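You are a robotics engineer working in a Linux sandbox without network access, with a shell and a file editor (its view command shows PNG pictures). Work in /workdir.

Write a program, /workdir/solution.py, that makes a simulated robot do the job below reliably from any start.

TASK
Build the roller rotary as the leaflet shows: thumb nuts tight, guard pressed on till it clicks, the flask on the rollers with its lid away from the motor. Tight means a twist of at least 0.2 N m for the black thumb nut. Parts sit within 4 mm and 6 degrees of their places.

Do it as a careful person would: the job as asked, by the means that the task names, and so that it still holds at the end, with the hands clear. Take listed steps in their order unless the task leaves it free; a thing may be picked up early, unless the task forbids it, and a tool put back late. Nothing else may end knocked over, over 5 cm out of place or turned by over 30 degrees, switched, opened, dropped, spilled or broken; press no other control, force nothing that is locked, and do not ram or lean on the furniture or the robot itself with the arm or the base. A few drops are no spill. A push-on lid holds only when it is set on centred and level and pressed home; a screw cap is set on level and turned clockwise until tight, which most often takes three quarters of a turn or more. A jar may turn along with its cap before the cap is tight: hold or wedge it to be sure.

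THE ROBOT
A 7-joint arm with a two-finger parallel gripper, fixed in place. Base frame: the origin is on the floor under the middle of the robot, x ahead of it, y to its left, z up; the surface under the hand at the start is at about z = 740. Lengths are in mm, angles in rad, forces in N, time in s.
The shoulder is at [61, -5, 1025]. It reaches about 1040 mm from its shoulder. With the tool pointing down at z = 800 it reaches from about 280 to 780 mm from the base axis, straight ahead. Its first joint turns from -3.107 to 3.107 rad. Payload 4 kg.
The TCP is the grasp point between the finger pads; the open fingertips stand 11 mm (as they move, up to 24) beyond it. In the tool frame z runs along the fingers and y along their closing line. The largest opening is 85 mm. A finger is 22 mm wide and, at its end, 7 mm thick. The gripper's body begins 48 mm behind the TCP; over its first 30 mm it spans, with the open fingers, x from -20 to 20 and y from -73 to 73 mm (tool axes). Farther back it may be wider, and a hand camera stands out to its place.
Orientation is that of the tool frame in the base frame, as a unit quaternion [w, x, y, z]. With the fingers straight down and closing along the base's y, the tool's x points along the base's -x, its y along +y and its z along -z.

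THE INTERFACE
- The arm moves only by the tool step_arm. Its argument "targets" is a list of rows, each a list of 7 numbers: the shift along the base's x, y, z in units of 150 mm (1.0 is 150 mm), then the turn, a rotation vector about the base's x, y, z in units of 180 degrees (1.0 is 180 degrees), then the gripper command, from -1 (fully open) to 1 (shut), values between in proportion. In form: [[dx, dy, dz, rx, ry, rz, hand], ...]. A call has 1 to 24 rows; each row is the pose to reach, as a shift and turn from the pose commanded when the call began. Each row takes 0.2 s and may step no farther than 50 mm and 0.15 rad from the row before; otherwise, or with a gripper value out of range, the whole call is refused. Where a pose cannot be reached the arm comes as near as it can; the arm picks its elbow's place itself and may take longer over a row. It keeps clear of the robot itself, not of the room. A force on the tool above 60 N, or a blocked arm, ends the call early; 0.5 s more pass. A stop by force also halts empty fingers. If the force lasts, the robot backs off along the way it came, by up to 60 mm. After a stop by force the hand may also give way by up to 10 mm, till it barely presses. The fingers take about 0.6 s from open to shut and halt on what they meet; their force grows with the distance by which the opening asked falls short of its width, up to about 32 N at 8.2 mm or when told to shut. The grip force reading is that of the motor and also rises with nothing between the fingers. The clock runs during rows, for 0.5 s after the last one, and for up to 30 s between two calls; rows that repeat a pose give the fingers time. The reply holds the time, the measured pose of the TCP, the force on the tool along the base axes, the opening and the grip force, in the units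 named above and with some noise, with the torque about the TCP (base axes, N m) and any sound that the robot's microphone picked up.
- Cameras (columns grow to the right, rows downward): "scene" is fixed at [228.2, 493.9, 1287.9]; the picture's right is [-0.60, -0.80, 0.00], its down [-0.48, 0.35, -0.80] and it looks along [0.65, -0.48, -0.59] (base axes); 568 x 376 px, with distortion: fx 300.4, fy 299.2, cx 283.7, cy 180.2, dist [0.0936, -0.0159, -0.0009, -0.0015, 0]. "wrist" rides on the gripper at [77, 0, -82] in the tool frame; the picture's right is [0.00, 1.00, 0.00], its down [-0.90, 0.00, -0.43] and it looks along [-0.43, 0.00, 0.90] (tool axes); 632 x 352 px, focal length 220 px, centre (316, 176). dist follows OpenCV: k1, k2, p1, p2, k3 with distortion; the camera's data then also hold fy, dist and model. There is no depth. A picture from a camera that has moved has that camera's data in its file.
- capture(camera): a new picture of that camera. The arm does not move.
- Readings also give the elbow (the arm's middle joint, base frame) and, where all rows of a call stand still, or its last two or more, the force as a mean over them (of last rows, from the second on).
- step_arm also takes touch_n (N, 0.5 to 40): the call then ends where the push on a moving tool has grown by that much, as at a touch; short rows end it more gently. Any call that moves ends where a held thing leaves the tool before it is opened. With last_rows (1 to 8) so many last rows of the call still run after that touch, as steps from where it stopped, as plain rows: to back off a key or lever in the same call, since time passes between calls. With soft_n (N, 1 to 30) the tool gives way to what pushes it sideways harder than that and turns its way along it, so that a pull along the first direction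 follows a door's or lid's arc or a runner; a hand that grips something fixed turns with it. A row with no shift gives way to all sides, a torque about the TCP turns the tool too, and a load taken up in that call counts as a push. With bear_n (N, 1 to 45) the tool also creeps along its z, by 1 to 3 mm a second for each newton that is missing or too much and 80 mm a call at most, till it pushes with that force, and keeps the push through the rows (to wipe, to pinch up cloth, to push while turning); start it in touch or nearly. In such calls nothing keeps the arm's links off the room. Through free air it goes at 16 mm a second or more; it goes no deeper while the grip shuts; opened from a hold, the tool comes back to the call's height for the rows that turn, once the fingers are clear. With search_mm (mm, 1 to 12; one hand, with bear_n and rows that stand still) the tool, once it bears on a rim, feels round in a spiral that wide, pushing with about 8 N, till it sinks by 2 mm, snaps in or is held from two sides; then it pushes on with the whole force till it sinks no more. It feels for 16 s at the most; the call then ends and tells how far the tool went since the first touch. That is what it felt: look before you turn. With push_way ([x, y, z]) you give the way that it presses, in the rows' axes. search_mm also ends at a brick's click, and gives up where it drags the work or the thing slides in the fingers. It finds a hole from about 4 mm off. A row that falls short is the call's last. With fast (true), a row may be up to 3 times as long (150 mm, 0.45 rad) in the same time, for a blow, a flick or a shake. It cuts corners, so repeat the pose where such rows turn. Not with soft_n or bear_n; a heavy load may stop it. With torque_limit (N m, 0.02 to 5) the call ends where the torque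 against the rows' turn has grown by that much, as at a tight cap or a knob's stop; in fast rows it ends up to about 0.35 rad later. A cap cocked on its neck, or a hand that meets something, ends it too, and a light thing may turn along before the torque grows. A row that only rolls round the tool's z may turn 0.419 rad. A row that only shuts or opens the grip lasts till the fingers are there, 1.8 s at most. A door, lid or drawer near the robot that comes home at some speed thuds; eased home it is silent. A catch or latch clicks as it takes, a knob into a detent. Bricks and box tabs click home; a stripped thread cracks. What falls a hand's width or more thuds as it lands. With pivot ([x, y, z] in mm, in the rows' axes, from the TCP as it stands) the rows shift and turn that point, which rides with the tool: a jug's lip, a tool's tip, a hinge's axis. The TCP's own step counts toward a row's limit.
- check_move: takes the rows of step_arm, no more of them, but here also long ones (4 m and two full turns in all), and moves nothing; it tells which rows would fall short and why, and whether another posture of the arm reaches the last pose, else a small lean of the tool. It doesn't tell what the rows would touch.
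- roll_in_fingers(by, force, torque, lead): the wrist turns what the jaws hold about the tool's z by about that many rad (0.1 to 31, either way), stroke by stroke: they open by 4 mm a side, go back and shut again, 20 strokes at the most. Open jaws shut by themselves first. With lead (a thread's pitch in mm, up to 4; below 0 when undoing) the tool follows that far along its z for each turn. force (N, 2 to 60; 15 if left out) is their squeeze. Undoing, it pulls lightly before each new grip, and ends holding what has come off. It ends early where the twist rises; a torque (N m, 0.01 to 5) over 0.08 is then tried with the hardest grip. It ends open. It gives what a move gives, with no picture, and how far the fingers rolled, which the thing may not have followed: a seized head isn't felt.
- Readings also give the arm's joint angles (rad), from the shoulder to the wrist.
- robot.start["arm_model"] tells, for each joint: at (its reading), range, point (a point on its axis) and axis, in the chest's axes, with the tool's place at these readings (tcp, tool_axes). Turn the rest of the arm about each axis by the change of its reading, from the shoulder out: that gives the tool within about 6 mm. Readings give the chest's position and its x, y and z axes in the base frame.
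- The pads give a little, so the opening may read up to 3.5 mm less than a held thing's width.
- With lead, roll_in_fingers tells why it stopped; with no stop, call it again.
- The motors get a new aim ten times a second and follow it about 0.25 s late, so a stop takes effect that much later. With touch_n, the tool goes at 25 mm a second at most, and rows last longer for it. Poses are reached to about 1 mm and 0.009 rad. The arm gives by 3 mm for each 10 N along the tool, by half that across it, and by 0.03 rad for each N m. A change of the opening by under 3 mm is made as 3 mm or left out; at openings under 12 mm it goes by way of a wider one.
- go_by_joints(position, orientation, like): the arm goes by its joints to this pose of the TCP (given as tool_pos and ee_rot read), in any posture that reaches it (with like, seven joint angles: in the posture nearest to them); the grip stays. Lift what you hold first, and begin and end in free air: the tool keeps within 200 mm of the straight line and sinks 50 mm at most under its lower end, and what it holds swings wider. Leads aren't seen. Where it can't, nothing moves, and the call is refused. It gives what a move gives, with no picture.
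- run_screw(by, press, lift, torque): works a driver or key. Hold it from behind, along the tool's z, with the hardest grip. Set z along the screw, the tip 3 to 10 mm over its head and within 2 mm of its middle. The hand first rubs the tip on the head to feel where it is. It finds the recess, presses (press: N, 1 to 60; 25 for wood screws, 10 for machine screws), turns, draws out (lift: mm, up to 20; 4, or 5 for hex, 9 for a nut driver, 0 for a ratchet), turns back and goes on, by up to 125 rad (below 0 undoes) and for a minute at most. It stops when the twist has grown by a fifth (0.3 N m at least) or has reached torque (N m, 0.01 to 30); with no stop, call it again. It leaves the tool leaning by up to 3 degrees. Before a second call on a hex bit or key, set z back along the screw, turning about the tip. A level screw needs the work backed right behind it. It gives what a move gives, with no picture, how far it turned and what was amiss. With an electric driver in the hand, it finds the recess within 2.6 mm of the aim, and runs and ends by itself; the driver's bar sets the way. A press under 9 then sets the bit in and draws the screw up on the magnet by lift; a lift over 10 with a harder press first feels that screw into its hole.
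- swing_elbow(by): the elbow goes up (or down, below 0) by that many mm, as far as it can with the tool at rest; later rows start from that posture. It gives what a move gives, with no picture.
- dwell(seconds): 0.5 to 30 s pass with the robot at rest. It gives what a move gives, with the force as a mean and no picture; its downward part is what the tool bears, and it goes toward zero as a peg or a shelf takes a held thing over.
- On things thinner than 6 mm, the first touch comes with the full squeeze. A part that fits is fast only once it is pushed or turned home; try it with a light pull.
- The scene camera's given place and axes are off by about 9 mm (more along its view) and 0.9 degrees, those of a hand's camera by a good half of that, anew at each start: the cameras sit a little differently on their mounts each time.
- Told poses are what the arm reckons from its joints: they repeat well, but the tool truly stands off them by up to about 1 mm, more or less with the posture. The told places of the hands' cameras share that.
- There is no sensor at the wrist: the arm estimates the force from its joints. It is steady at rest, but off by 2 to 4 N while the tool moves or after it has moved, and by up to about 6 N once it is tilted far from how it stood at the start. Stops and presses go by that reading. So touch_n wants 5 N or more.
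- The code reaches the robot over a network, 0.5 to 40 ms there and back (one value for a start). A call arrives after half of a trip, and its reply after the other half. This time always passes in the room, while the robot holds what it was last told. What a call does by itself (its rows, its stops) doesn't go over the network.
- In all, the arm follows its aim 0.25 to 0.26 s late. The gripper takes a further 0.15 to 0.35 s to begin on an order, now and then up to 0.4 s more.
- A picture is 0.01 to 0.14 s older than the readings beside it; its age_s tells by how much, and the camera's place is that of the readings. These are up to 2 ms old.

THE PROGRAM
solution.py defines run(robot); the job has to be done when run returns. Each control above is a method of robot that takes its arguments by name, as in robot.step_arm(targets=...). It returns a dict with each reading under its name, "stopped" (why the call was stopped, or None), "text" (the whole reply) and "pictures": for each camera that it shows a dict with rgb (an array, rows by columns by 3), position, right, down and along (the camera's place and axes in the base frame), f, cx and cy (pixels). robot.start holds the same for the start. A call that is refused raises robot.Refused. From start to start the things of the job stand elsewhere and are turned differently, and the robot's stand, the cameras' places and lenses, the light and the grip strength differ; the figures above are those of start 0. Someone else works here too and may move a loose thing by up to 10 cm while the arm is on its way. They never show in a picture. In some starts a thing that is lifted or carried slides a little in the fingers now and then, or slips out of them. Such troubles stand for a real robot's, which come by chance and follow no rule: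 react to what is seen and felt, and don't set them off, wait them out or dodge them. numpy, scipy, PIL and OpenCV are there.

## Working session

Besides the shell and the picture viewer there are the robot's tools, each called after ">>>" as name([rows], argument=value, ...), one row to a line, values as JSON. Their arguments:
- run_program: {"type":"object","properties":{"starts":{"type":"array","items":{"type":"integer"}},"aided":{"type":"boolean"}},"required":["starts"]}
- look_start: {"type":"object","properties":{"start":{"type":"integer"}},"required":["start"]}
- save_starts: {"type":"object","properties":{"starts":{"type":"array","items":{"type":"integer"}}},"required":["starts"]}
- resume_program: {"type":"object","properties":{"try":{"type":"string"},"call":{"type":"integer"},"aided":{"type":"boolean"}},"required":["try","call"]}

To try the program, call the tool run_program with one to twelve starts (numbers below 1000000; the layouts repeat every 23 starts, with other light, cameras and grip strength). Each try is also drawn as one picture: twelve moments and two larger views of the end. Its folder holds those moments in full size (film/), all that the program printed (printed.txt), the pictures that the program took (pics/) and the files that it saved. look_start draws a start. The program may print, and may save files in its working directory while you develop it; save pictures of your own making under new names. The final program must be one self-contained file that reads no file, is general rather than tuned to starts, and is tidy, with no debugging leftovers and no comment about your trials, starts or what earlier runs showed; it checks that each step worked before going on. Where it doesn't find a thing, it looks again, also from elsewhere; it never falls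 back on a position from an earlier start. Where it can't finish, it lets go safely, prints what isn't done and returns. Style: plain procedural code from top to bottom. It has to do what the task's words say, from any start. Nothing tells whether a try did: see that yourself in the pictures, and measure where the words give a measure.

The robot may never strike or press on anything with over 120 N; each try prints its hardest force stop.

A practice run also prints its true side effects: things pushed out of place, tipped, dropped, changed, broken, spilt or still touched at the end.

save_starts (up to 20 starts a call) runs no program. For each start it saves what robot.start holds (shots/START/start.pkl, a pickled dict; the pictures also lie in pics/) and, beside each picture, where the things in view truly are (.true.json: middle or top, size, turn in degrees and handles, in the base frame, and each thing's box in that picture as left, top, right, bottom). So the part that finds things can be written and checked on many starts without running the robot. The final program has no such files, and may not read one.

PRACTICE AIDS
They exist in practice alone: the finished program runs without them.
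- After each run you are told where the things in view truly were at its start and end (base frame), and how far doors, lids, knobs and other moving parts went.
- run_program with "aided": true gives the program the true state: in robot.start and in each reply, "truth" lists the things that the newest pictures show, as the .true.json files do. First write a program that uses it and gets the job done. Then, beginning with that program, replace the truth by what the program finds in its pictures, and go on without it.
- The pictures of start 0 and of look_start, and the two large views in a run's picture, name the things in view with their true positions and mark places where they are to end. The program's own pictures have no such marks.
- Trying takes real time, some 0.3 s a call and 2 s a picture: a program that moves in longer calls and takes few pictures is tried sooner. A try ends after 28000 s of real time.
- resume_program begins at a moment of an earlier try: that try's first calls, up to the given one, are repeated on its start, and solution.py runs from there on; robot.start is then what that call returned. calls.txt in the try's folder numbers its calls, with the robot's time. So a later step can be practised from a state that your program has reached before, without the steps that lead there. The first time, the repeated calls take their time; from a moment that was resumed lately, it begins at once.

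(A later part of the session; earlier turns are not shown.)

```bash
cd /workdir && cat src/f_plan.py
```

```text
# ---------------------------------------------------------------- planning grasps and ways

CARRY_HEIGHT = TABLE + 72  # above every loose part
LINE_OF_SIGHT = hull([prism(1, [(100, -82), (55, -82), (0, -5), (40, -5)], -16, 16, "dark")])  # from camera to pads


def obstacles(but=None):
    return np.vstack([np.zeros((0, 3))] + [apply(t.at, SHAPES[t.kind].cloud) for t in now.things if t is not but])


def touches(body, at, cloud, margin):
    """Whether a body at a pose comes within the margin of any point of a cloud."""
    points = apply(inverse(at), cloud)
    close = ((points > body.corners.min(0) - margin) & (points < body.corners.max(0) + margin)).all(1)
    return inside(points[close], body, margin).any()


def lowest(body, at):
    return apply(at, body.corners)[:, 2].min()


def hand_clear(tool, width, cloud, margin):
    hand = hand_shape(min(85, round(width)))
    return lowest(hand, tool) > TABLE + min(margin, 1.5) and not touches(hand, tool, cloud, margin)


@functools.cache
def grasps(kind):
    """Every grasp of a kind: the tool's pose in the part's axes, the width, the pinched point, and how poor the grasp is."""
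    found = []
    for rank, (point, closing, width, depths, *aside) in enumerate(PINCHES[kind]):
        for side, pitch, depth in itertools.product(BOTH, np.arange(0, 360, 5) * DEG, depths):
            way = pose(turn=closing * pitch)[:3, :3] @ (X if closing[2] else -Z)
            if kind in ("roller", "flask") and way[2] > -0.5:
                continue
            axes = np.array([np.cross(side * closing, way), side * closing, way]).T
            tool = pose(point + axes @ (sum(aside), 0, depth - fingertip(width)), axes)
            found.append((tool, width, point, 0.04 * min(rank, 3) + 0.02 * (depths[0] - depth)))
    tools, widths, points, costs = map(np.array, zip(*found))
    return SimpleNamespace(tools=tools, widths=widths, points=points, costs=costs)


def levelled(kind, at):
    """A round part's pose, turned about its own axis so that its grasps come from straight above."""
    if kind not in AXES or abs(at[2, :3] @ AXES[kind]) > 0.7:
        return at
    axis = AXES[kind]
    start = Z if axis[0] else X
    return at @ pose(turn=axis * np.arctan2(at[2, :3] @ np.cross(axis, start), at[2, :3] @ start))


def strain(tools, most_lean):
    """How awkward poses of the tool are; infinite for those that won't do."""
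    lean = np.arccos(np.clip(-tools[..., 2, 2], -1, 1))
    cost, good = np.full(lean.shape, np.inf), lean < most_lean * DEG
    tools, lean = tools[good], lean[good]
    angles, bend = np.abs(posture(tools)), posture(pose(100 * Z) @ tools)[:, 5]
    stretch = np.maximum(0, np.linalg.norm(wrist_of(tools), axis=1) - 712)
    joints = 0.01 * angles[:, 6] + 0.05 * angles[:, 4] + 0.3 * np.maximum(0, bend - 1.5)
    awkward = lean + lean ** 2 + joints + 0.004 * stretch
    cost[good] = np.where(in_reach(tools) & (bend < MOST_BEND), awkward, np.inf)
    return cost


def stand(kind, at, most_lean=56, rolls=(0,), rise=0):
    """A place of a part, with the tool's pose and its cost for each turn that leaves the part alike and each grasp.

    Rolls tilt the jaws against the part's faces, to reach farther; rise is the way straight up that must be in reach too.
    """
    grips, tools, extra = grasps(kind), [], []
    for roll in rolls:
        pinched = np.array([pose((0, 0, (p - g[:3, 3]) @ g[:3, 2])) for g, p in zip(grips.tools, grips.points)])
        rolled = grips.tools @ pinched @ pose(turn=X * roll * DEG) @ np.linalg.inv(pinched)
        tools += [levelled(kind, at) @ turn @ rolled for turn in ALIKE[kind]]
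        extra += [0.015 * abs(roll)] * len(ALIKE[kind])
    tools = np.array(tools)
    costs = np.maximum(strain(tools, most_lean), strain(pose(Z * rise) @ tools, most_lean)) + np.array(extra)[:, None]
    return SimpleNamespace(kind=kind, at=at, tools=tools, costs=costs, least=costs.min(0), tried={})


def approach(place, grasp, cloud):
    """The best pose of the tool for a grasp at a place with the hand clear of all else, and the opening it needs.

    A grasp that has no such pose is struck from the place's list.
    """
    if grasp in place.tried:
        return place.tried[grasp]
    width, own = grasps(place.kind).widths[grasp], apply(place.at, SHAPES[place.kind].cloud)
    order = [k for k in np.argsort(place.costs[:, grasp])[:20] if np.isfinite(place.costs[k, grasp])]
    costs = {k: place.costs[k, grasp] + 0.15 * touches(LINE_OF_SIGHT, place.tools[k, grasp], cloud, 0) for k in order}
    choices = itertools.product(order, ((20, 4, 0), (12, 2.5, 0.03), (7, 1, 0.1)))
    for k, (spare, margin, _) in sorted(choices, key=lambda c: costs[c[0]] + c[1][2]):
        tool = place.tools[k, grasp]
        if (hand_clear(tool, width + spare, own, 0.5) and hand_clear(tool, width, cloud, margin) and
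                all(hand_clear(tool @ pose(-Z * back), width + spare, cloud, margin) for back in (0, 20, 45))):
            place.tried[grasp] = SimpleNamespace(tool=tool, opening=width + spare, width=width, grasp=grasp)
            return place.tried[grasp]
    place.least[grasp] = np.inf


def move_cost(start, end):
    return start.least + end.least + grasps(start.kind).costs


def link(start, end, cloud):
    """How to take a part at one place so that it can be put down at another; None where no grasp serves both."""
    costs = move_cost(start, end)
    for grasp in np.argsort(costs)[:np.isfinite(costs).sum()]:
        if approach(start, grasp, cloud) and approach(end, grasp, cloud):
            return approach(start, grasp, cloud), approach(end, grasp, cloud)


def free_spots(cloud, radius):
    """Two free patches of the table for a thing of this radius, one near the robot and one far, the better first."""
    spots = np.array([(x, y) for x in range(370, 671, 30) for y in range(-390, 481, 30) if 430 < np.hypot(x, y) < 680])
    room = np.array([np.linalg.norm(cloud[:, :2] - spot, axis=1).min() for spot in spots]) - radius
    detour = np.linalg.norm(spots - (540, now.base.at[1, 3]), axis=1)
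    worth = np.minimum(room, 70) + 5 * np.minimum(room - 10, 0) - 0.1 * detour
    best = [np.where((np.hypot(*spots.T) > 560) == far, worth, -np.inf).argmax() for far in (False, True)]
    return spots[sorted(best, key=lambda k: -worth[k])]


def stages(kind, cloud):
    """Places on free patches of the table to lay a part down on, in each way that it can lie."""
    body, places = SHAPES[kind], []
    for spot, (up, height), turn in itertools.product(free_spots(cloud, body.radius), LYING[kind], turns_about(Z, 12)):
        at = turn @ lying_pose(up, height)
        at = shifted(at, (*(spot - apply(at, body.corners.mean(0))[:2]), TABLE))
        if not touches(body, at, cloud, 8):
            places.append(stand(kind, at))
    return places


def seat_pose(seat, height):
    """The pose of a part at a height over its seat. A nut at the edge of the arm's reach leans as little as it must."""
    at = now.base.at @ seat.place @ pose(Z * height)
    if seat.kind != "nut":
        return at
    tip = apply(now.base.at, (*seat.place[:2, 3], STUD_TOP))
    axis = np.cross(unit((tip - SHOULDER) * (1, 1, 0)), Z)
    leans = [pose(tip, axis * lean) @ pose(-tip) for lean in np.arange(0, 4, 0.25) * DEG]
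    spans = np.linalg.norm(wrist_of(np.array(leans) @ pose(tip + 40 * Z) @ DOWN), axis=1)
    return leans[np.maximum(spans, UPPER_ARM + FOREARM - 5).argmin()] @ at


def route(part, seat):
    """How to take a part next, how to put it, and where on the table it goes first if no one grasp gets it to its seat.

    None where no chain of grasps gets it there.
    """
    cloud = obstacles(part)
    start = stand(part.kind, part.at, rolls=(0,) if part.kind in AXES else (0, -3, 3, -6, 6, -9, 9, -12, 12))
    end = stand(part.kind, seat_pose(seat, seat.drop), seat.most_lean, rise=seat.rise)
    if link(start, end, cloud):
        return *link(start, end, cloud), None
    places = [start, end, *stages(part.kind, cloud)]
    costs = np.array([[1 + move_cost(a, b).min() for b in places] for a in places])
    while True:
        following = dijkstra(costs.T, indices=1, return_predecessors=True)[1]
        if following[0] < 0:
            return None
        here = 0
        while here != 1 and link(places[here], places[following[here]], cloud):
            here = following[here]
        if here == 1:
            return *link(start, places[following[0]], cloud), places[following[0]]
        for k in (here, following[here]):
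            costs[k] = costs[:, k] = [1 + move_cost(places[k], other).min() for other in places]


def drag_way(part):
    """The pose for the edge of the shut fingertips on top of a part, and the shift that drags it toward free room.

    A bar is dragged crosswise, which also tips it over where it stands on its edge.
    """
    body, cloud, hand = SHAPES[part.kind], obstacles(part), hand_shape(0)
    own, middle, others = apply(part.at, body.cloud), apply(part.at, body.corners.mean(0)), cKDTree(cloud)

    def worth(way):
        lengthwise = abs(unit(way) @ part.at[:3, 0]) * (part.kind == "bar")
        return min(others.query(own + way)[0].min(), 45) - 0.15 * abs(np.hypot(*(middle + way)[:2]) - 550) - 100 * lengthwise

    ways = sorted((length * turn[:3, 0] for turn in turns_about(Z, 24) for length in (50, 25)), key=worth, reverse=True)
    ways = [way for way in ways if not any(touches(body, shifted(part.at, way * k), cloud, -3) for k in (0.3, 0.6, 1))]
    tops = apply(part.at, body.skin[body.skin_normals @ part.at[2, :3] > 0.8])
    tops = sorted(tops, key=lambda top: np.hypot(*(top - middle)[:2]) - 3 * top[2])[:40:5]
    for top, way in itertools.product(tops, ways[:12]):
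        tools = np.array([upright(top, np.arctan2(way[1], way[0]) + spin * DEG, unit(np.cross(Z, way)) * lean * DEG)
                          for spin in range(0, 360, 90) for lean in (18, -18, 36, -36)])
        costs = np.maximum(strain(tools, 40), strain(pose(way) @ tools, 40))
        for tool in tools[np.argsort(costs)[:np.isfinite(costs).sum()]]:
            corners = apply(tool, hand.corners)
            tool = shifted(tool, top - corners[corners[:, 2] < corners[:, 2].min() + 0.1].mean(0))
            if all(hand_clear(shifted(tool, by), 0, cloud, 2) for by in (30 * Z, 0 * Z, way / 2, way)):
                return tool, way
    raise Trouble(f"the fingers can't get at the {part.kind}")


def travel(goal):
    """Go to a pose through free air, over everything and round the leaflets."""
    unwind()
    cloud, start = obstacles(now.held), now.aim
    bodies = [(hand_shape(opening()), pose())] + ([(SHAPES[now.held.kind], now.hold)] if now.held else [])

    def crowded(tool, margin, floor):
        return any(lowest(body, tool @ at) < floor or touches(body, tool @ at, cloud, margin) for body, at in bodies)

    def aloft(tool, height, pull):
        return drawn_in(shifted(tool, Z * (height - tool[2, 3]) - pull * unit(wrist_of(tool) * (1, 1, 0))))

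    for rise, pull, straighten in sorted(itertools.product((0, 25, 50, 90, 140, 200), (0, 50, 120, 200), (0, 1)), key=sum):
        top = max(start[2, 3], goal[2, 3]) + rise
        first, last = aloft(start, top, pull), aloft(goal, top, pull)
        up, across, down = line(start, first, 30), swing(first, last, straighten), line(last, goal, 30)
        bend = max(MOST_BEND, posture(start)[5] + 0.01, posture(goal)[5] + 0.01)
        if (posture(np.array(up + across + down))[:, 5].max() < bend and
                not any(crowded(p, 10, CARRY_HEIGHT - 8) for p in across) and
                not any(crowded(p, 0, TABLE) for p in up + down)):
            break
    else:
        raise Trouble("no free way was found for the hand")
    trace("travel", rise, pull, straighten)
    if not send(up * (distance(start, first) > 1) + across + down):
        raise Trouble(f"the arm was stopped on its way ({now.reply['stopped']})")
    if abs(now.reply["joint angles"][2]) > 0.5:
        note(now.robot.swing_elbow(by=200), now.aim)
```

```bash
cd /workdir && cat src/b_parts.py src/g_look.py
```

```text
# ---------------------------------------------------------------- the parts

TABLE = 740.0
PLATE_TOP, STUD_TOP, STUD_XS, STUD_Y = 12.0, 80.4, (-47.4, 116.8), 43.0
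POCKET_X, CLIP_X, ROLLER_Y, ROLLER_Z = -109.5, -74.4, 21.0, 53.0
BOTH = (-1, 1)


def base_shape():
    solids = [box((-140, 140), (-59, 59), (0, 11.4), "pale")]
    for s in BOTH:
        solids += [box((POCKET_X - 16, POCKET_X + 16), (s * 22, s * 25.3), (11.4, 20.8), "dark"),
                   box((POCKET_X + s * 20.7, POCKET_X + s * 23.7), (-14, 14), (11.4, 20.8), "dark"),
                   box((CLIP_X - 11, CLIP_X + 11), (s * 47.2, s * 50.4), (11.4, 19), "dark")]
        solids += [box((CLIP_X + t * 12.1, CLIP_X + t * 14.3), (s * 41.6, s * 50.4), (11.4, 19.3), "dark") for t in BOTH]
        for x in STUD_XS:
            solids += [rod(2, (11.4, 77.4), 3.8, "steel", (x, s * STUD_Y), 12),
                       rod(2, (77.4, STUD_TOP), (3.8, 3), "steel", (x, s * STUD_Y), 12)]
    return shape(solids, pitch=4.0)


def block_shape():
    solids = [box((-54, 54), (-10, 10), (0, 36.6), "red"),
              prism(1, [(-16.4, 36.6), (16.4, 36.6), (16.4, 47), (13.5, 50), (-13.5, 50), (-16.4, 47)], -10, 10, "red")]
    solids += [prism(1, [(s * 25.6, 36.6), (s * 54, 36.6), (s * 54, 50), (s * 28.5, 50), (s * 25.6, 47)], -10, 10, "red")
               for s in BOTH]
    return shape(solids, [(2, z, (s * STUD_Y, 0), 4.4, side) for s in BOTH for z, side in ((0, -1), (50, 1))])


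def motor_shape():
    core = [(-20.8, -17), (-17, -20.8), (17, -20.8), (20.8, -17), (20.8, 17), (17, 20.8), (-17, 20.8), (-20.8, 17)]
    return shape([box((s * 12.5, s * 19.5), (-20.7, 20.7), (-20.7, 20.7), "grey") for s in BOTH] +
                 [prism(0, core, -12.5, 12.5, "dark"), rod(0, (19.5, 31.6), 2.3, "steel", sides=8),
                  rod(0, (31.6, 43.7), 10.2, "brass")])


@functools.cache
def hand_shape(opening):
    """The gripper, its camera and the wrist, in the tool's axes."""
    half, tip = opening / 2, fingertip(opening)
    solids = []
    for s in BOTH:
        links = [(half - 1, tip - 37), (half + 32, tip - 37), (76, -65), (76, -95), (5, -95), (min(half - 2, 12), -55)]
        solids += [box((-11, 11), (s * half, s * (half + 7.5)), (tip - 38, tip), "dark"),
                   box((-11, 11), (s * (half + 7.5), s * (half + 12)), (tip - 38, tip - 9), "dark"),
                   prism(0, [(s * y, z) for y, z in links], -20, 20, "dark")]
    solids += [box((-20, 20), (-40, 40), (-90, -48), "dark"), rod(2, (-360, -86), 45, "dark", sides=8),
               box((35, 103), (-15, 15), (-120, -73), "dark"), box((-63, -30), (-19, 19), (-118, -68), "dark"),
               box((30, 88), (-46, 46), (-170, -132), "dark")]
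    return hull(solids)


def fingertip(opening):
    """How far the fingertips stand beyond the TCP."""
    return float(np.sqrt(57.15 ** 2 - (opening / 2 - 5.4) ** 2) - 32.7)


SHAPES = {
    "base": base_shape(),
    "motor": motor_shape(),
    "block": block_shape(),
    "roller": shape([rod(0, (-100.6, -90.6), 18, "orange"), rod(0, (-90.6, 103.5), 4, "steel", sides=12),
                     rod(0, (-59.6, 79.4), 12, "blue")]),
    "bar": shape([box((-53.8, 53.8), (-9.9, 9.9), (-5, 5), "grey")],
                 [(2, 5 * side, (s * STUD_Y, 0), 4.4, side) for s in BOTH for side in BOTH]),
    "nut": shape([rod(2, (0, 8.8), 8, "dark"), rod(2, (8.8, 20.3), 13, "dark")],
                 [(2, 20.5, (0, 0), 3.9, 1), (2, 0, (0, 0), 3.9, -1)]),
    "guard": shape([box((-11, 11), (-45.8, 45.8), (63, 66), "yellow"), box((-11, -8.3), (-42, 42), (28, 63), "yellow")] +
                   [box((-11, 11), (s * 42, s * 45.8), (0.5, 63), "yellow") for s in BOTH]),
    "flask": shape([rod(0, (-54, -51), (24, 27), "steel"), rod(0, (-51, 27), 27, "steel"),
                    rod(0, (27, 35), (27, 22), "steel"), rod(0, (35, 39), (22, 14), "steel"),
                    rod(0, (39, 54), 14, "dark")]),
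    "rest": shape([box((-55, 55), (-95, 95), (0, 5), "wood"), box((-41, -31), (-95, 95), (5, 14), "wood"),
                   box((19, 29), (-95, 95), (5, 14), "wood")], pitch=4.0),
    "leaflet": shape([prism(0, [(-96, 0), (96, 0), (58, 265), (56, 265)], -210, 210, "steel")], pitch=8.0),
}
SHAPES["rest"].cloud = shape([box((-55, 55), (-95, 95), (0, 5), "wood"), box((-41, 41), (-95, 95), (5, 18), "wood")]).cloud

# The ways that each kind can lie: which of its axes is up, and how high its origin is then. It is laid out in the first.
LYING = {
    "motor": [(Z, 21), (X, 19.5)],
    "block": [(Z, 0), (Y, 10), (-Z, 50), (X, 54)],
    "roller": [(Z, 18)],
    "bar": [(Z, 5), (Y, 10)],
    "nut": [(Z, 0), (-Z, 20.5), (X, 13)],
    "guard": [(X, 11), (Z, 0), (-X, 11), (-Z, 66), (Y, 46)],
    "flask": [(Z, 30), (X, 54)],
    "rest": [(Z, 0)],
}


def lying_pose(up, height):
    turn = X * np.pi if up[2] < 0 else np.cross(up, Z) * np.pi / 2
    return pose((0, 0, height), turn)


def turns_about(axis, count):
    return [pose(turn=axis * 2 * np.pi * k / count) for k in range(count)]


# The turns that leave each kind looking and working the same.
ALIKE = {
    "motor": turns_about(X, 4),
    "block": turns_about(Z, 2),
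    "roller": turns_about(X, 72),
    "bar": turns_about(Z, 2) + turns_about(X, 2)[1:] + turns_about(Y, 2)[1:],
    "nut": turns_about(Z, 24),
    "guard": [pose()],
    "flask": turns_about(X, 72),
}
AXES = {"roller": X, "flask": X, "nut": Z}  # of the round kinds

# Pinches: the point between the pads, the closing line, the width there, how far the fingertips may pass the point,
# and, where given, how far the point lies off the middle of the pads.
PINCHES = {
    "motor": [((0, 0, 0), Y, 41.5, (6, 1))],
    "block": [((0, 0, 40), Y, 20, (5, 1)), ((0, 0, 25), Z, 50, (5, 1)), ((35, 0, 25), Z, 50, (3,)),
              ((35, 0, 30), Y, 20, (5,)), ((0, 0, 14), Y, 20, (3,))],
    "roller": [((5, 0, 0), Y, 24, (5, 3))],
    "bar": [((0, 0, 0), Y, 20, (2, 0.5, -1)), ((28, 0, 0), Y, 20, (0.5,))],
    "nut": [((0, 0, 14.5), Y, 26, (5, 2))] + [((0, 0, 13), Y, 26, (1,), s * 5) for s in BOTH],
    "guard": [((0, 0, 63), X, 22, (2.5,))] + [((0, s * 44, z), Y, 4, (3, -1)) for s in BOTH for z in (24, 32, 50, 14)],
    "flask": [((-8, 0, 0), Y, 54, (9, 5)), ((17, 0, 0), Y, 54, (6, 3, 1)), ((-36, 0, 0), Y, 54, (6, 3, 1)),
              ((23, 0, 0), Y, 54, (4, 2))],
}
# ---------------------------------------------------------------- looking

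COUNTS = dict(motor=1, block=2, roller=2, bar=2, nut=4, guard=1, flask=1, rest=1)
WHOLE_TABLE = (214, 1000, -620, 700)
LEAST_EDGES = 50  # points of the base's outline that it takes to measure it
SCAN_SHIFTS = [(0, 0), (-30, 60), (120, -60), (60, 100), (-50, -70), (140, 30), (30, -110)]


def look():
    reply = now.robot.capture(camera="wrist")
    now.heard += reply.get("heard") or ""
    view = make_view(reply["pictures"]["wrist"], opening())
    trace_view(view)
    return view


def look_from(tool):
    travel(drawn_in(tool))
    return look()


def views_round(place):
    """Pictures of a place from two sides."""
    tools = [upright((np.clip(place[0], 420, 620), place[1], 990), spin * DEG) @ pose(20 * X) for spin in (90, 270)]
    return [look_from(tool) for tool in sorted(tools, key=lambda t: abs(posture(t)[6] - now.reply["joint angles"][6]))]


def missing():
    counts = {kind: count - sum(t.kind == kind for t in now.things) for kind, count in COUNTS.items()}
    return {kind: count for kind, count in counts.items() if count}


def find_missing(views, window, **ways):
    """Find the parts that aren't known: first those with clear edges, then the others in what is left of the pictures."""
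    for vague in (False, True):
        find({kind: count for kind, count in missing().items() if (kind in VAGUE) == vague}, views, window, **ways)


def scan_table():
    """Pictures of the whole table, from other places each time: a row going left, and one back with the hand spun round."""
    ahead, left = next(now.scan_shifts)
    rows = ((90, [(500, -480), (570, -260), (590, -40), (590, 180), (550, 400)]),
            (270, [(470, 530), (520, 320), (500, 100), (500, -120), (500, -340)]))
    return [[look_from(upright((x + ahead, y + left, 1000), spin * DEG)) for x, y in row] for spin, row in rows]


def survey():
    """Find the base, calibrate the camera on it, and find everything else."""
    by_joints(upright((480, -150, 1030), 90 * DEG))
    for _ in range(3):
        there, back = scan_table()
        at = find_base(there, back)
        if at is not None:
            break
    else:
        raise Trouble("the base was not found")
    now.base = SimpleNamespace(kind="base", at=at, done=True)
    now.things.append(now.base)
    find_leaflets(there + back)
    find_missing(there + back, WHOLE_TABLE)
    close = [look_from(upright((*at[:2, 3], 915), spin * DEG) @ pose(-25 * X)) for spin in (270, 180, 90)]
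    now.base.at, now.lens, _ = calibrate(there + back + close, at, (4, 3, 2, 2))
    trace("survey", now.lens[:3, 3], [(t.kind, t.at[:3, 3].round().tolist()) for t in now.things], missing())
    search_table(COUNTS)


def move_base(at):
    """Take the base, and all that sits on it, to stand at this pose."""
    level, back = pose((*at[:2, 3], TABLE), Z * heading(at)), inverse(now.base.at)
    for thing in now.things:
        if thing.done:
            thing.at = level if thing is now.base else level @ back @ thing.at


def follow_base(views, shift, turn):
    """Bring the pose of the base, which may have slid and turned so far, up to date. Tells whether it was seen."""
    before = now.base.at

    def settle(guess):
        move_base(guess)
        return refine("base", guess, views, [1.5, 1.5, 0.7, 0.001, 0.001, 0.006], (4, 3, 2, 2), now.base)

    at, likeness = settle(before)
    if likeness < 0.6:
        other = settle(grope("base", before, views, level_grid(shift, shift, 2), np.arange(-turn, turn + 1) * DEG))
        at, likeness = other if other[1] > likeness + 0.08 else (at, likeness)
    trace("base", (at - before)[:3, 3], turn_between(before, at)[2] / DEG, likeness)
    move_base(at if likeness > 0.3 else before)
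    return likeness > 0.3


def check_base(view):
    """Measure the base in a close picture that shows enough of it, so that it shares the errors of all else seen there."""
    edges = outline(view, SHAPES["base"], inverse(camera(view)) @ now.base.at, around(view, now.base))[0]
    if len(edges) > LEAST_EDGES and not follow_base([view], 24, 6):
        send([drawn_in(shifted(now.aim, Z * height)) for height in (20, 50)])
        found = follow_base(views_round(now.base.at[:3, 3]), 110, 30)
        raise Trouble("the base has moved" if found else "the base is not to be seen")


def take_stock(views, window):
    """Bring the loose things in a window up to date: follow those that are still about there, and find the others anew."""
    for thing in [t for t in now.things if not t.done and t.kind in COUNTS]:
        near = best_views(views, SHAPES[thing.kind], thing.at, 3, thing)
        if near and window[0] < thing.at[0, 3] < window[1] and window[2] < thing.at[1, 3] < window[3]:
            thing.at, likeness = refine(thing.kind, thing.at, near, play(thing.kind, 3), (5, 3, 2, 2), thing)
            if likeness < LEAST_LIKENESS[thing.kind] or overlaps(thing.kind, thing.at, now.base):
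                forget(thing)
    find_missing(views, window, any_way=True)
    trace("stock", [(t.kind, t.at[:3, 3].round().tolist()) for t in now.things if not t.done and t.kind != "leaflet"], missing())


def forget(thing):
    now.things = [t for t in now.things if t is not thing]


def window_round(place):
    return max(place[0] - 220, WHOLE_TABLE[0]), place[0] + 220, place[1] - 220, place[1] + 220


def search_table(kinds):
    """Look over the whole table again while things of these kinds are missing."""
    for _ in range(2):
        if any(kind in kinds for kind in missing()):
            set_opening(85)
            views = sum(scan_table(), [])
            take_stock(views, WHOLE_TABLE)
            find({kind: 1 for kind in missing() if kind in kinds}, views, WHOLE_TABLE, any_way=True, askew=True)


def loose_part(kind):
    """The nearest loose part of a kind."""
    search_table([kind])
    parts = [t for t in now.things if t.kind == kind and not t.done]
    if not parts:
        raise Trouble(f"no loose {kind} was found")
    return min(parts, key=lambda t: distance(t.at, now.tool))
```

```bash
cd /workdir && cat src/e_find.py; ls runs/035_start195 | head -30; ls runs/035_start195/film; tail -60 runs/035_start195/log.txt | cut -c1-220
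```

```text
# ---------------------------------------------------------------- finding things on the table

CELL = 3.0
VAGUE = ("flask", "rest")  # the kinds without clear edges
LEAST_LIKENESS = dict(base=0.6, leaflet=0.5, rest=0.4, motor=0.45, block=0.55, roller=0.45,
                      bar=0.5, nut=0.6, guard=0.5, flask=0.5)


def plan_view(views, window, level, known):
    """Edges and colours that the pictures agree on in a level plane, on a grid over the window (x0, x1, y0, y1)."""
    xs, ys = np.arange(window[0], window[1], CELL / 2), np.arange(window[2], window[3], CELL / 2)
    grid = np.stack([*np.meshgrid(xs, ys), np.full((len(ys), len(xs)), level)], -1)
    total, weights = 0, 1e-3
    for view in views:
        to_camera = inverse(camera(view))
        mask = view.clear.astype(np.uint8)
        for body, where in known:
            cover(view, mask, body, to_camera @ where, 2)
        seen = apply(to_camera, grid).astype(np.float32)
        pixels = project(view, seen).astype(np.float32)
        steep = (camera(view)[2, 3] - level) / np.linalg.norm(seen, axis=2)
        weight = cv2.remap(mask, pixels, None, cv2.INTER_NEAREST) * (seen[..., 2] > 30) * steep ** 4
        image = sample(view.image, pixels)
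        total = total + np.dstack([edge_field(image), image]) * weight[..., None]
        weights = weights + weight[..., None]
    return cv2.resize((total / weights).astype(np.float32), None, fx=0.5, fy=0.5, interpolation=cv2.INTER_AREA)


def colour_map(plan, name):
    """Where a plan view shows a colour."""
    colours = plan[..., 2:] + 1
    brightness = colours.mean(2)
    tint = np.median((colours / brightness[..., None])[brightness > 10], axis=0) if brightness.max() > 10 else 1
    table = cv2.medianBlur(np.minimum(brightness, 255).astype(np.uint8), 35)[..., None] * tint + 1
    return has_colour(name, (colours / table).reshape(-1, 3)).reshape(brightness.shape).astype(np.float32)


def sweep(plan, body, lying, window, turns):
    """Poses of a body that lies so, the likeliest first: its top is compared with the plan view at every place and turn."""
    up = lying[2, :3]
    eye = inverse(lying)[:3, 3] + 5000 * up
    facing = np.sort([body.left @ up, body.right @ up], axis=0)
    edges = np.flatnonzero((facing[1] > 0.1) & (body.crease | (facing[0] < 0.1)) & (np.abs(body.tangents @ up) < 0.5) &
                           ~hidden(body.points, eye, body))
    edges = edges[::len(edges) // 90 + 1]
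    top = (body.skin_normals @ up > 0.5) & ~hidden(body.skin, eye, body)
    patches = [np.flatnonzero(top & (body.colours == name)) for name in sorted(set(body.colours[top]))]
    patches = [patch[np.linspace(0, len(patch) - 1, 9).astype(int)] for patch in patches]
    pad = int(2 * body.radius / CELL)

    @functools.cache
    def layer(level, what):
        image = plan(TABLE + level)
        return np.pad(cv2.GaussianBlur(image[..., what] if what in (0, 1) else colour_map(image, what), (0, 0), 0.8), pad)

    def under(point, what):
        i, j = np.rint(point[:2] / CELL).astype(int) + pad
        return layer(round(point[2] / 10) * 10, what)[j:-2 * pad + j or None, i:-2 * pad + i or None]

    best, best_turn = 0, 0
    for turn in turns:
        at = pose(turn=Z * turn) @ lying
        tangents = body.tangents[edges] @ at[:3, :3].T
        angles = (2 * np.arctan2(tangents[:, 0], -tangents[:, 1])).astype(np.float32)
        met = sum(np.cos(a) * under(p, 0) + np.sin(a) * under(p, 1) for p, a in zip(apply(at, body.points[edges]), angles))
        colour = sum(under(apply(at, body.skin[k]), body.colours[k]) for patch in patches for k in patch)
        score = met / len(edges) * (0.15 + colour / (9 * len(patches)))
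        best, best_turn = np.maximum(best, score), np.where(score > best, turn, best_turn)
    peaks = sorted(np.argwhere((best == cv2.dilate(best, np.ones((7, 7)))) & (best > 0.04)), key=lambda p: -best[tuple(p)])
    return [pose((window[0] + (i + 0.25) * CELL, window[2] + (j + 0.25) * CELL, TABLE), Z * best_turn[j, i]) @ lying
            for j, i in peaks[:100]]


def screens():
    """The known things whose share of a picture holds nothing new."""
    return [(SHAPES[t.kind], t.at) for t in now.things if t.kind not in ("rest", "base")]


def planner(views, window):
    known = screens()
    return functools.cache(lambda level: plan_view(views, window, level, known))


def nudged(at, body, by):
    """The pose, shifted and turned about the body's middle."""
    middle = apply(at, body.corners.mean(0))
    return pose(middle + by[:3], by[3:6]) @ pose(-middle) @ at


def around(view, but=None):
    """The known things that could hide something in a picture, in the camera's axes."""
    return [(SHAPES[t.kind], inverse(now.mount @ now.lens) @ now.hold if t is now.held else inverse(camera(view)) @ t.at)
            for t in now.things if t is not but and t.kind != "rest"]


def best_views(views, body, at, count, but=None, least=0.2):
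    """The pictures that show most of a body, and nearest; each shows more than the least share of it."""
    points = body.points[::max(1, len(body.points) // 40)]
    worth = []
    for view in views:
        placed = inverse(camera(view)) @ at
        share = in_sight(view, apply(placed, points), around(view, but)).mean()
        worth.append((share > least) * share / np.linalg.norm(placed[:3, 3]) ** 2)
    return [views[k] for k in np.argsort(worth)[::-1][:count] if worth[k] > 0]


def grope(kind, at, views, shifts, turns):
    """Of the poses that these level shifts and turns make of a guess, the one whose outline meets most edges."""
    body, sights = SHAPES[kind], []
    for view in views:
        back, mask = inverse(camera(view)), np.pad(view.clear[1:-1, 1:-1], 1).astype(np.uint8)
        for other, where in screens():
            cover(view, mask, other, back @ where, 2)
        points, _, normals = outline(view, body, back @ at)
        every = len(points) // 90 + 1
        angles = 2 * np.arctan2(normals[::every, 1], normals[::every, 0])
        sights.append((view, view.field * mask[..., None], back, points[::every], angles))
    best = (-np.inf, at)
    for turn in turns:
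        turned, score = nudged(at, body, np.r_[0, 0, 0, Z * turn]), np.zeros(len(shifts))
        for view, edges, back, points, angles in sights:
            field = sample(edges, project(view, apply(back @ turned, points) + (shifts @ back[:3, :3].T)[:, None]))
            score += (field[..., 0] * np.cos(angles) + field[..., 1] * np.sin(angles)).mean(1)
        best = max(best, (score.max(), shifted(turned, shifts[score.argmax()])), key=lambda b: b[0])
    return best[1]


def level_grid(along, across, step, turn=0.0):
    u, v = np.meshgrid(np.arange(-along, along + 0.1, step), np.arange(-across, across + 0.1, step))
    return apply(pose(turn=Z * turn), np.c_[u.ravel(), v.ravel(), 0 * u.ravel()])


def refine(kind, at, views, spread, reaches, but=None, by_colour=True):
    """The pose near the given one that fits the pictures best, and how like the kind it looks there (0 to 1)."""
    body = SHAPES[kind]
    if not views:
        return at, 0.0
    backs, others = [inverse(camera(v)) for v in views], [around(v, but) for v in views]
    by, met = fit(lambda x: [(v, body, back @ nudged(at, body, x), o) for v, back, o in zip(views, backs, others)],
                  spread, reaches)
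    at = nudged(at, body, by)
    return at, met * (0.3 + 0.7 * colour_share(views, body, [back @ at for back in backs], others) if by_colour else 1)


def play(kind, shift):
    """How far a thing that lies on the table may be from a guess: shifts, then turns."""
    rolls = kind in ("roller", "flask")
    return [shift, shift, 2 * shift if rolls else 0.7] + [0.03 * shift if rolls else 0.004] * 2 + [0.03 * shift]


def overlaps(kind, at, thing):
    """Whether a body at this pose would stand within another thing."""
    a, b, relative = SHAPES[kind], SHAPES[thing.kind], inverse(thing.at) @ at
    return distance(at, thing.at) < a.radius + b.radius and (
        inside(apply(relative, a.cloud), b, -2.5).mean() > 0.05 or
        inside(apply(inverse(relative), b.cloud), a, -2.5).mean() > 0.05 or
        (kind == thing.kind and np.linalg.norm(apply(relative, a.corners.mean(0)) - a.corners.mean(0)) < 15))


def is_borne(kind, at):
    """Whether a thing at this pose would lie on the table or on a known thing."""
    height = lowest(SHAPES[kind], at) - TABLE
    return abs(height) < 3.5 or height > 0 and touches(SHAPES[kind], at, obstacles(), 6)


def ways_to_lie(kind, peak, any_way, askew):
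    """The poses to start a fit from at a peak of a sweep, which can't tell them apart."""
    body = SHAPES[kind]
    if kind == "nut" and any_way:
        floor = shifted(pose(peak[:3, 3]), Z * (lowest(body, peak) - peak[2, 3]))
        return [floor @ turn @ lying_pose(up, height) @ pose(-Z * 13 * up[0])
                for up, height in LYING[kind] for turn in turns_about(Z, 1 if up[2] else 12)]
    pitches = (0, -20, 20) if askew and kind in ("roller", "bar", "block") else (0,)
    return [nudged(peak, body, np.r_[0, 0, 0, np.cross(Z, peak[:3, 0]) * pitch * DEG]) @ turn
            for turn in turns_about(Z, 2 if kind in ("motor", "guard", *VAGUE) else 1) for pitch in pitches]


def guess_from(kind, peak, views, any_way, askew):
    """The poses that fit the pictures near a peak of a sweep, each with its kind and likeness."""
    near = best_views(views, SHAPES[kind], peak, 3, least=0.55 if askew else 0.2)
    for at in ways_to_lie(kind, peak, any_way, askew):
        if kind in VAGUE:
            at = grope(kind, at, near, level_grid(24, 24, 3), np.arange(-15, 16, 5) * DEG)
        elif kind == "nut" and any_way:
            at = grope(kind, at, near, level_grid(18, 18, 1.5), np.array([-10, 0, 10]) * DEG)
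        if askew:
            reaches = (5, 4, 3) if kind == "nut" else (12, 9, 7, 5, 4)
            at = refine(kind, at, near, [8, 8, 12, 0.25, 0.25, 0.1], reaches, by_colour=False)[0]
        at, likeness = refine(kind, at, near, [3, 3, 3, 0.05, 0.05, 0.05] if askew else play(kind, 3), (5, 3, 2, 2))
        if not askew or len(near) > 1 and is_borne(kind, at):
            yield kind, at, likeness - 0.05 * askew


def find(wanted, views, window, any_way=False, askew=False):
    """Add to the known things those of the wanted kinds (with their numbers) that the pictures show in a window.

    With any_way they may have tipped over; with askew they lie on top of something else, or lean on it.
    """
    plan, guesses = planner(views, window), []
    for (kind, count), raised in itertools.product(wanted.items(), (9, 30, 55) if askew else (0,)):
        body = SHAPES[kind]
        for up, height in LYING[kind] if any_way and kind != "nut" else LYING[kind][:1 + any_way]:
            turns = 1 if kind == "nut" else 4 * int(body.radius / 5 + 3)
            peaks = sweep(plan, body, lying_pose(up, height + raised), window, np.arange(turns) * 2 * np.pi / turns)
            for peak in itertools.islice((p for p in peaks if is_free(kind, p)), count + (6 if kind in VAGUE else 3)):
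                guesses += guess_from(kind, peak, views, any_way, askew)
    admit(guesses, dict(wanted))


def is_free(kind, at):
    """Whether there is room for a thing at this pose; parts may lie on the rollers' rest."""
    rivals = [t for t in now.things if (kind == "rest") == (t.kind == "rest") or t.kind == "leaflet"]
    return not any(overlaps(kind, at, t) for t in rivals)


def admit(guesses, wanted):
    """Take the likeliest guesses (kind, pose, likeness) among the known things."""
    for kind, at, likeness in sorted(guesses, key=lambda g: -g[2]):
        if wanted[kind] and likeness > LEAST_LIKENESS[kind] and is_free(kind, at):
            now.things.append(SimpleNamespace(kind=kind, at=at, done=False))
            trace("admit", kind, at[:3, 3].round(), likeness)
            wanted[kind] -= 1


def find_leaflets(views):
    """Add the standing leaflets to the known things, one by one, going by their foot lines."""
    window, body = (500, 1100, -760, 640), SHAPES["leaflet"]
    foot, count = shape([box((-210, 210), (-96, -94), (0, 1), "steel")]), 0
    while count < len(now.things):
        count, guesses = len(now.things), []
        for at in sweep(planner(views, window), foot, pose(), window, np.arange(-120, -60, 1.5) * DEG)[:8]:
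            at = grope("leaflet", at, views, level_grid(240, 4, 4, heading(at)), np.array([-1, 0, 1]) * DEG)
            near = best_views(views, body, at, 5)
            guesses.append(("leaflet", *refine("leaflet", at, near, [5, 5, 1, 0.003, 0.003, 0.02], (5, 3, 2))))
        admit(guesses, {"leaflet": 1})


def calibrate(views, at, reaches):
    """Fit the base's pose and the hand camera's true place on its mount together. Returns that pose and the fit."""
    body, lens = SHAPES["base"], now.lens

    def base_at(x):
        return shifted(at @ pose(turn=Z * x[8]), (x[6], x[7], 0))

    x, met = fit(lambda x: [(v, body, inverse(v.told @ lens @ pose(x[:3], x[3:6])) @ base_at(x), around(v)) for v in views],
                 [6] * 3 + [0.012] * 3 + [5, 5, 0.03], reaches)
    return base_at(x), lens @ pose(x[:3], x[3:6]), met


def find_base(one_way, other_way):
    """Find the base in pictures that were taken with the hand spun two opposite ways, and calibrate the camera on it."""
    window, plate = (330, 950, -450, 500), shape(SHAPES["base"].solids[:1])
    first, second = (sweep(planner(views, window), plate, pose(), window, np.arange(0, 180, 2.5) * DEG)[:4]
                     for views in (one_way, other_way))
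    fits = []
    for a, b in itertools.product(first, second):
        if distance(a, b) < 40 and abs(np.sin(heading(a) - heading(b))) < 0.1:
            error = (b - a)[:3, 3] / 2
            now.lens = pose(one_way[0].told[:3, :3].T @ error)
            fits += [calibrate(one_way + other_way, shifted(a, error) @ turn, (8, 6, 4, 3, 2, 2))
                     for turn in turns_about(Z, 2)]
    at, now.lens, met = max(fits, key=lambda f: f[2], default=(None, pose(), 0))
    if met > LEAST_LIKENESS["base"]:
        now.calibrated = True
        for view in one_way + other_way:
            mask_hand(view)
        return at
calls.txt
film
film.png
log.txt
pics
printed.txt
solution.py
v001.pkl
v002.pkl
v003.pkl
v004.pkl
v005.pkl
v006.pkl
v007.pkl
v008.pkl
v009.pkl
v010.pkl
v011.pkl
v012.pkl
v013.pkl
v014.pkl
v015.pkl
v016.pkl
v017.pkl
v018.pkl
v019.pkl
v020.pkl
v021.pkl
v022.pkl
v023.pkl
00_0s.png
01_82s.png
02_170s.png
03_280s.png
04_460s.png
05_1022s.png
06_1262s.png
07_1760s.png
08_2216s.png
09_2756s.png
10_3799s.png
11_4025s.png
[3902|3927] send 7 {} [ 0.   0.3 -0.9] [ 0.   -0.   -2.83] F[-1, 1, 1] w85.1 j[-0.5, 0.5, 0.2, 1.4, -0.1, 1.3, 2.3]  
[3902|3927] view 628 call 1703
[3902|3935] stock [('guard', [423.0, -70.0, 750.0]), ('rest', [599.0, 248.0, 739.0]), ('flask', [747.0, 302.0, 766.0])] {'nut': 1}
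[3902|3966] TROUBLE no loose nut was found
[3934|3978] send 4 {} [ 0.7  0.9 -0.8] [ 0.   -2.83 -2.83] F[-2, -1, 1] w85.1 j[-0.5, 0.4, 0.2, 1.2, -0.1, 1.5, 2.2]  
[3935|3978] send 3 {} [ 0.6  0.9 -0.7] [ 0.   -2.83 -2.83] F[-2, -1, 1] w85.1 j[-0.5, 0.4, 0.2, 1.2, -0.1, 1.5, 2.2]  
[3935|3978] travel 0 0 0
[3937|3979] send 8 {} [-0.2   1.19 -0.7 ] [ 0.   -0.   -2.83] F[-2, -1, 0] w85.1 j[-0.2, 0.2, 0.1, 1.8, -0.0, 1.1, 1.8]  
[3937|3980] view 629 call 1707
[3937|3980] travel 0 0 0
[3943|3982] send 24 {} [ 0.1   0.69 -0.4 ] [ 1.5  -1.32 -4.  ] F[-2, 0, 1] w85.1 j[0.1, 0.3, 0.6, 1.8, -0.2, 1.1, -0.9]  
[3944|3982] send 2 {} [ 0.    0.19 -0.2 ] [ 1.41 -1.41 -1.41] F[-1, 0, 1] w85.1 j[0.2, 0.3, 0.6, 1.8, -0.2, 1.1, -1.0]  
[3944|3983] view 630 call 1711
[3944|3984] stock [('guard', [423.0, -70.0, 750.0]), ('rest', [599.0, 248.0, 739.0]), ('flask', [747.0, 302.0, 766.0])] {'nut': 1}
[3946|3985] send 3 {} [ 0.    0.29 -0.2 ] [ 1.41 -1.41 -1.41] F[-1, 0, 1] w85.1 j[0.2, 0.3, 0.6, 1.8, -0.2, 1.1, -1.0]  
[3946|3985] travel 0 0 0
[3950|3986] send 12 {} [ 0.28  0.88 -0.6 ] [1.41 1.41 0.  ] F[-1, 0, 1] w85.1 j[-0.7, 1.1, 0.5, 0.2, -0.5, 1.9, -0.7]  
[3951|3987] view 631 call 1715
[3951|3987] travel 0 0 0
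[3952|3988] send 6 {} [ 0.85  1.05 -0.7 ] [1.41 1.41 0.  ] F[-2, 0, 2] w85.1 j[-0.4, 1.1, 0.5, 0.2, -0.5, 1.9, -1.0]  
[3953|3988] view 632 call 1718
[3953|3988] travel 0 0 0
[3956|3990] send 7 {} [-0.2 -0.3  0.3] [ 2.83  0.   -2.83] F[-2, 1, 0] w85.1 j[-0.0, 1.0, 0.6, 0.5, -0.5, 1.8, -1.3]  
[3957|3990] view 633 call 1721
[3957|3990] travel 0 0 0
[3959|3991] send 7 {} [ 0.1  0.5 -0.6] [1.41 1.41 0.  ] F[-3, 1, 2] w85.1 j[0.2, 1.0, 0.3, 0.4, -0.3, 1.8, -1.7]  
[3959|3992] view 634 call 1723
[3959|3992] travel 0 0 0
[3962|3993] send 7 {} [ 1.26  0.03 -0.9 ] [ 1.41  1.41 -2.83] F[-1, 0, 1] w85.1 j[0.5, 1.1, 0.3, 0.2, -0.3, 1.9, -2.0]  
[3962|3993] view 635 call 1725
[3962|3993] travel 0 0 0
[3968|3995] send 24 {} [0.99 0.26 1.6 ] [ 1.32 -1.5  -0.32] F[-1, 0, 1] w85.1 j[0.7, 1.1, 0.1, 0.2, -0.1, 1.9, 0.7]  
[3969|3996] send 2 {} [ 0.07  0.99 -0.9 ] [1.41 1.41 0.  ] F[-2, 0, 0] w85.1 j[0.7, 1.1, 0.1, 0.2, -0.1, 1.9, 0.9]  
[3969|3996] view 636 call 1728
[3969|3996] travel 0 0 0
[3971|3997] send 7 {} [0.2 0.9 0.3] [1.41 1.41 0.  ] F[-1, 0, 1] w85.1 j[0.4, 0.9, 0.1, 0.7, -0.0, 1.6, 1.2]  
[3971|3997] view 637 call 1730
[3971|3997] travel 0 0 0
[3973|3998] send 7 {} [0.  0.5 0.2] [1.41 1.41 0.  ] F[-1, 1, 1] w85.1 j[0.1, 0.6, 0.0, 1.1, -0.0, 1.4, 1.5]  
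[3973|3999] view 638 call 1732
[3973|3999] travel 0 0 0
[3975|3999] send 7 {} [-0.1  0.5 -0.1] [ 1.41  1.41 -2.83] F[-1, -1, 0] w85.1 j[-0.3, 0.7, 0.1, 1.0, -0.0, 1.5, 1.9]  
[3975|4000] view 639 call 1734
[3975|4000] travel 0 0 0
[3978|4001] send 7 {} [-0.24  0.83 -0.7 ] [1.41 1.41 0.  ] F[-1, -1, 1] w85.1 j[-0.6, 1.1, 0.1, 0.2, -0.1, 1.9, 2.2]  
[3978|4001] view 640 call 1736
[3978|4010] stock [('guard', [423.0, -70.0, 750.0]), ('rest', [599.0, 247.0, 739.0]), ('flask', [747.0, 302.0, 764.0])] {'nut': 1}
[3978|4036] admit nut [204. -97. 744.] 0.61
[3978|4038] route nut [204.48 -96.54 744.34] stage [array([-28.41,  21.57,   1.19]), array([-120.  ,   34.64,  -20.  ])] 46 46
[4009|4049] send 3 {} [-0.04  1.03 -0.3 ] [0.   2.83 0.  ] F[-1, 0, 1] w46.4 j[-0.6, 1.1, 0.1, 0.2, -0.1, 1.9, 2.2]  
[4009|4050] travel 0 0 0
[4014|4052] send 24 {} [ 0.07  1.02 -0.1 ] [0.94 0.1  3.3 ] F[-1, -1, 2] w46.4 j[-0.3, 0.4, 0.7, 1.6, -0.4, 1.4, -0.3]  
[4020|4055] send 24 {} [-0.13  1.44 -0.79] [ 5.01  3.28 -1.41] F[-2, 0, 2] w46.4 j[-0.2, 0.5, 1.1, 2.3, -0.5, 1.1, -1.9]  
[4020|4055] send 1 {} [-0.43  1.04 -0.31] [3.22 3.41 0.6 ] F[-2, 0, 1] w46.4 j[-0.3, 0.5, 1.0, 2.3, -0.6, 1.0, -1.8]  
[4022|4056] view 641 call 1742
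[4022|4056] follow nut [-2.23 -0.21 -0.07] [-0.   -0.01 -0.13] 0.18
[4022|4056] TROUBLE the nut is not where it was
[4022|4056] TROUBLE FAILED a thumb nut tight was tried 14 times
[4023|4057] send 4 {} [-0.15  1.17  0.01] [ 0.72  2.34 -1.55] F[-2, 1, 1] w46.4 j[-0.5, 0.3, 0.7, 2.2, -0.3, 1.1, -2.2]  
[4025|4058] send 3 {} [-0.05  1.27 -0.19] [ 2.14 -0.04 -2.02] F[-1, 1, 1] w85.1 j[-0.5, 0.3, 0.7, 2.2, -0.3, 1.1, -2.2]  
```

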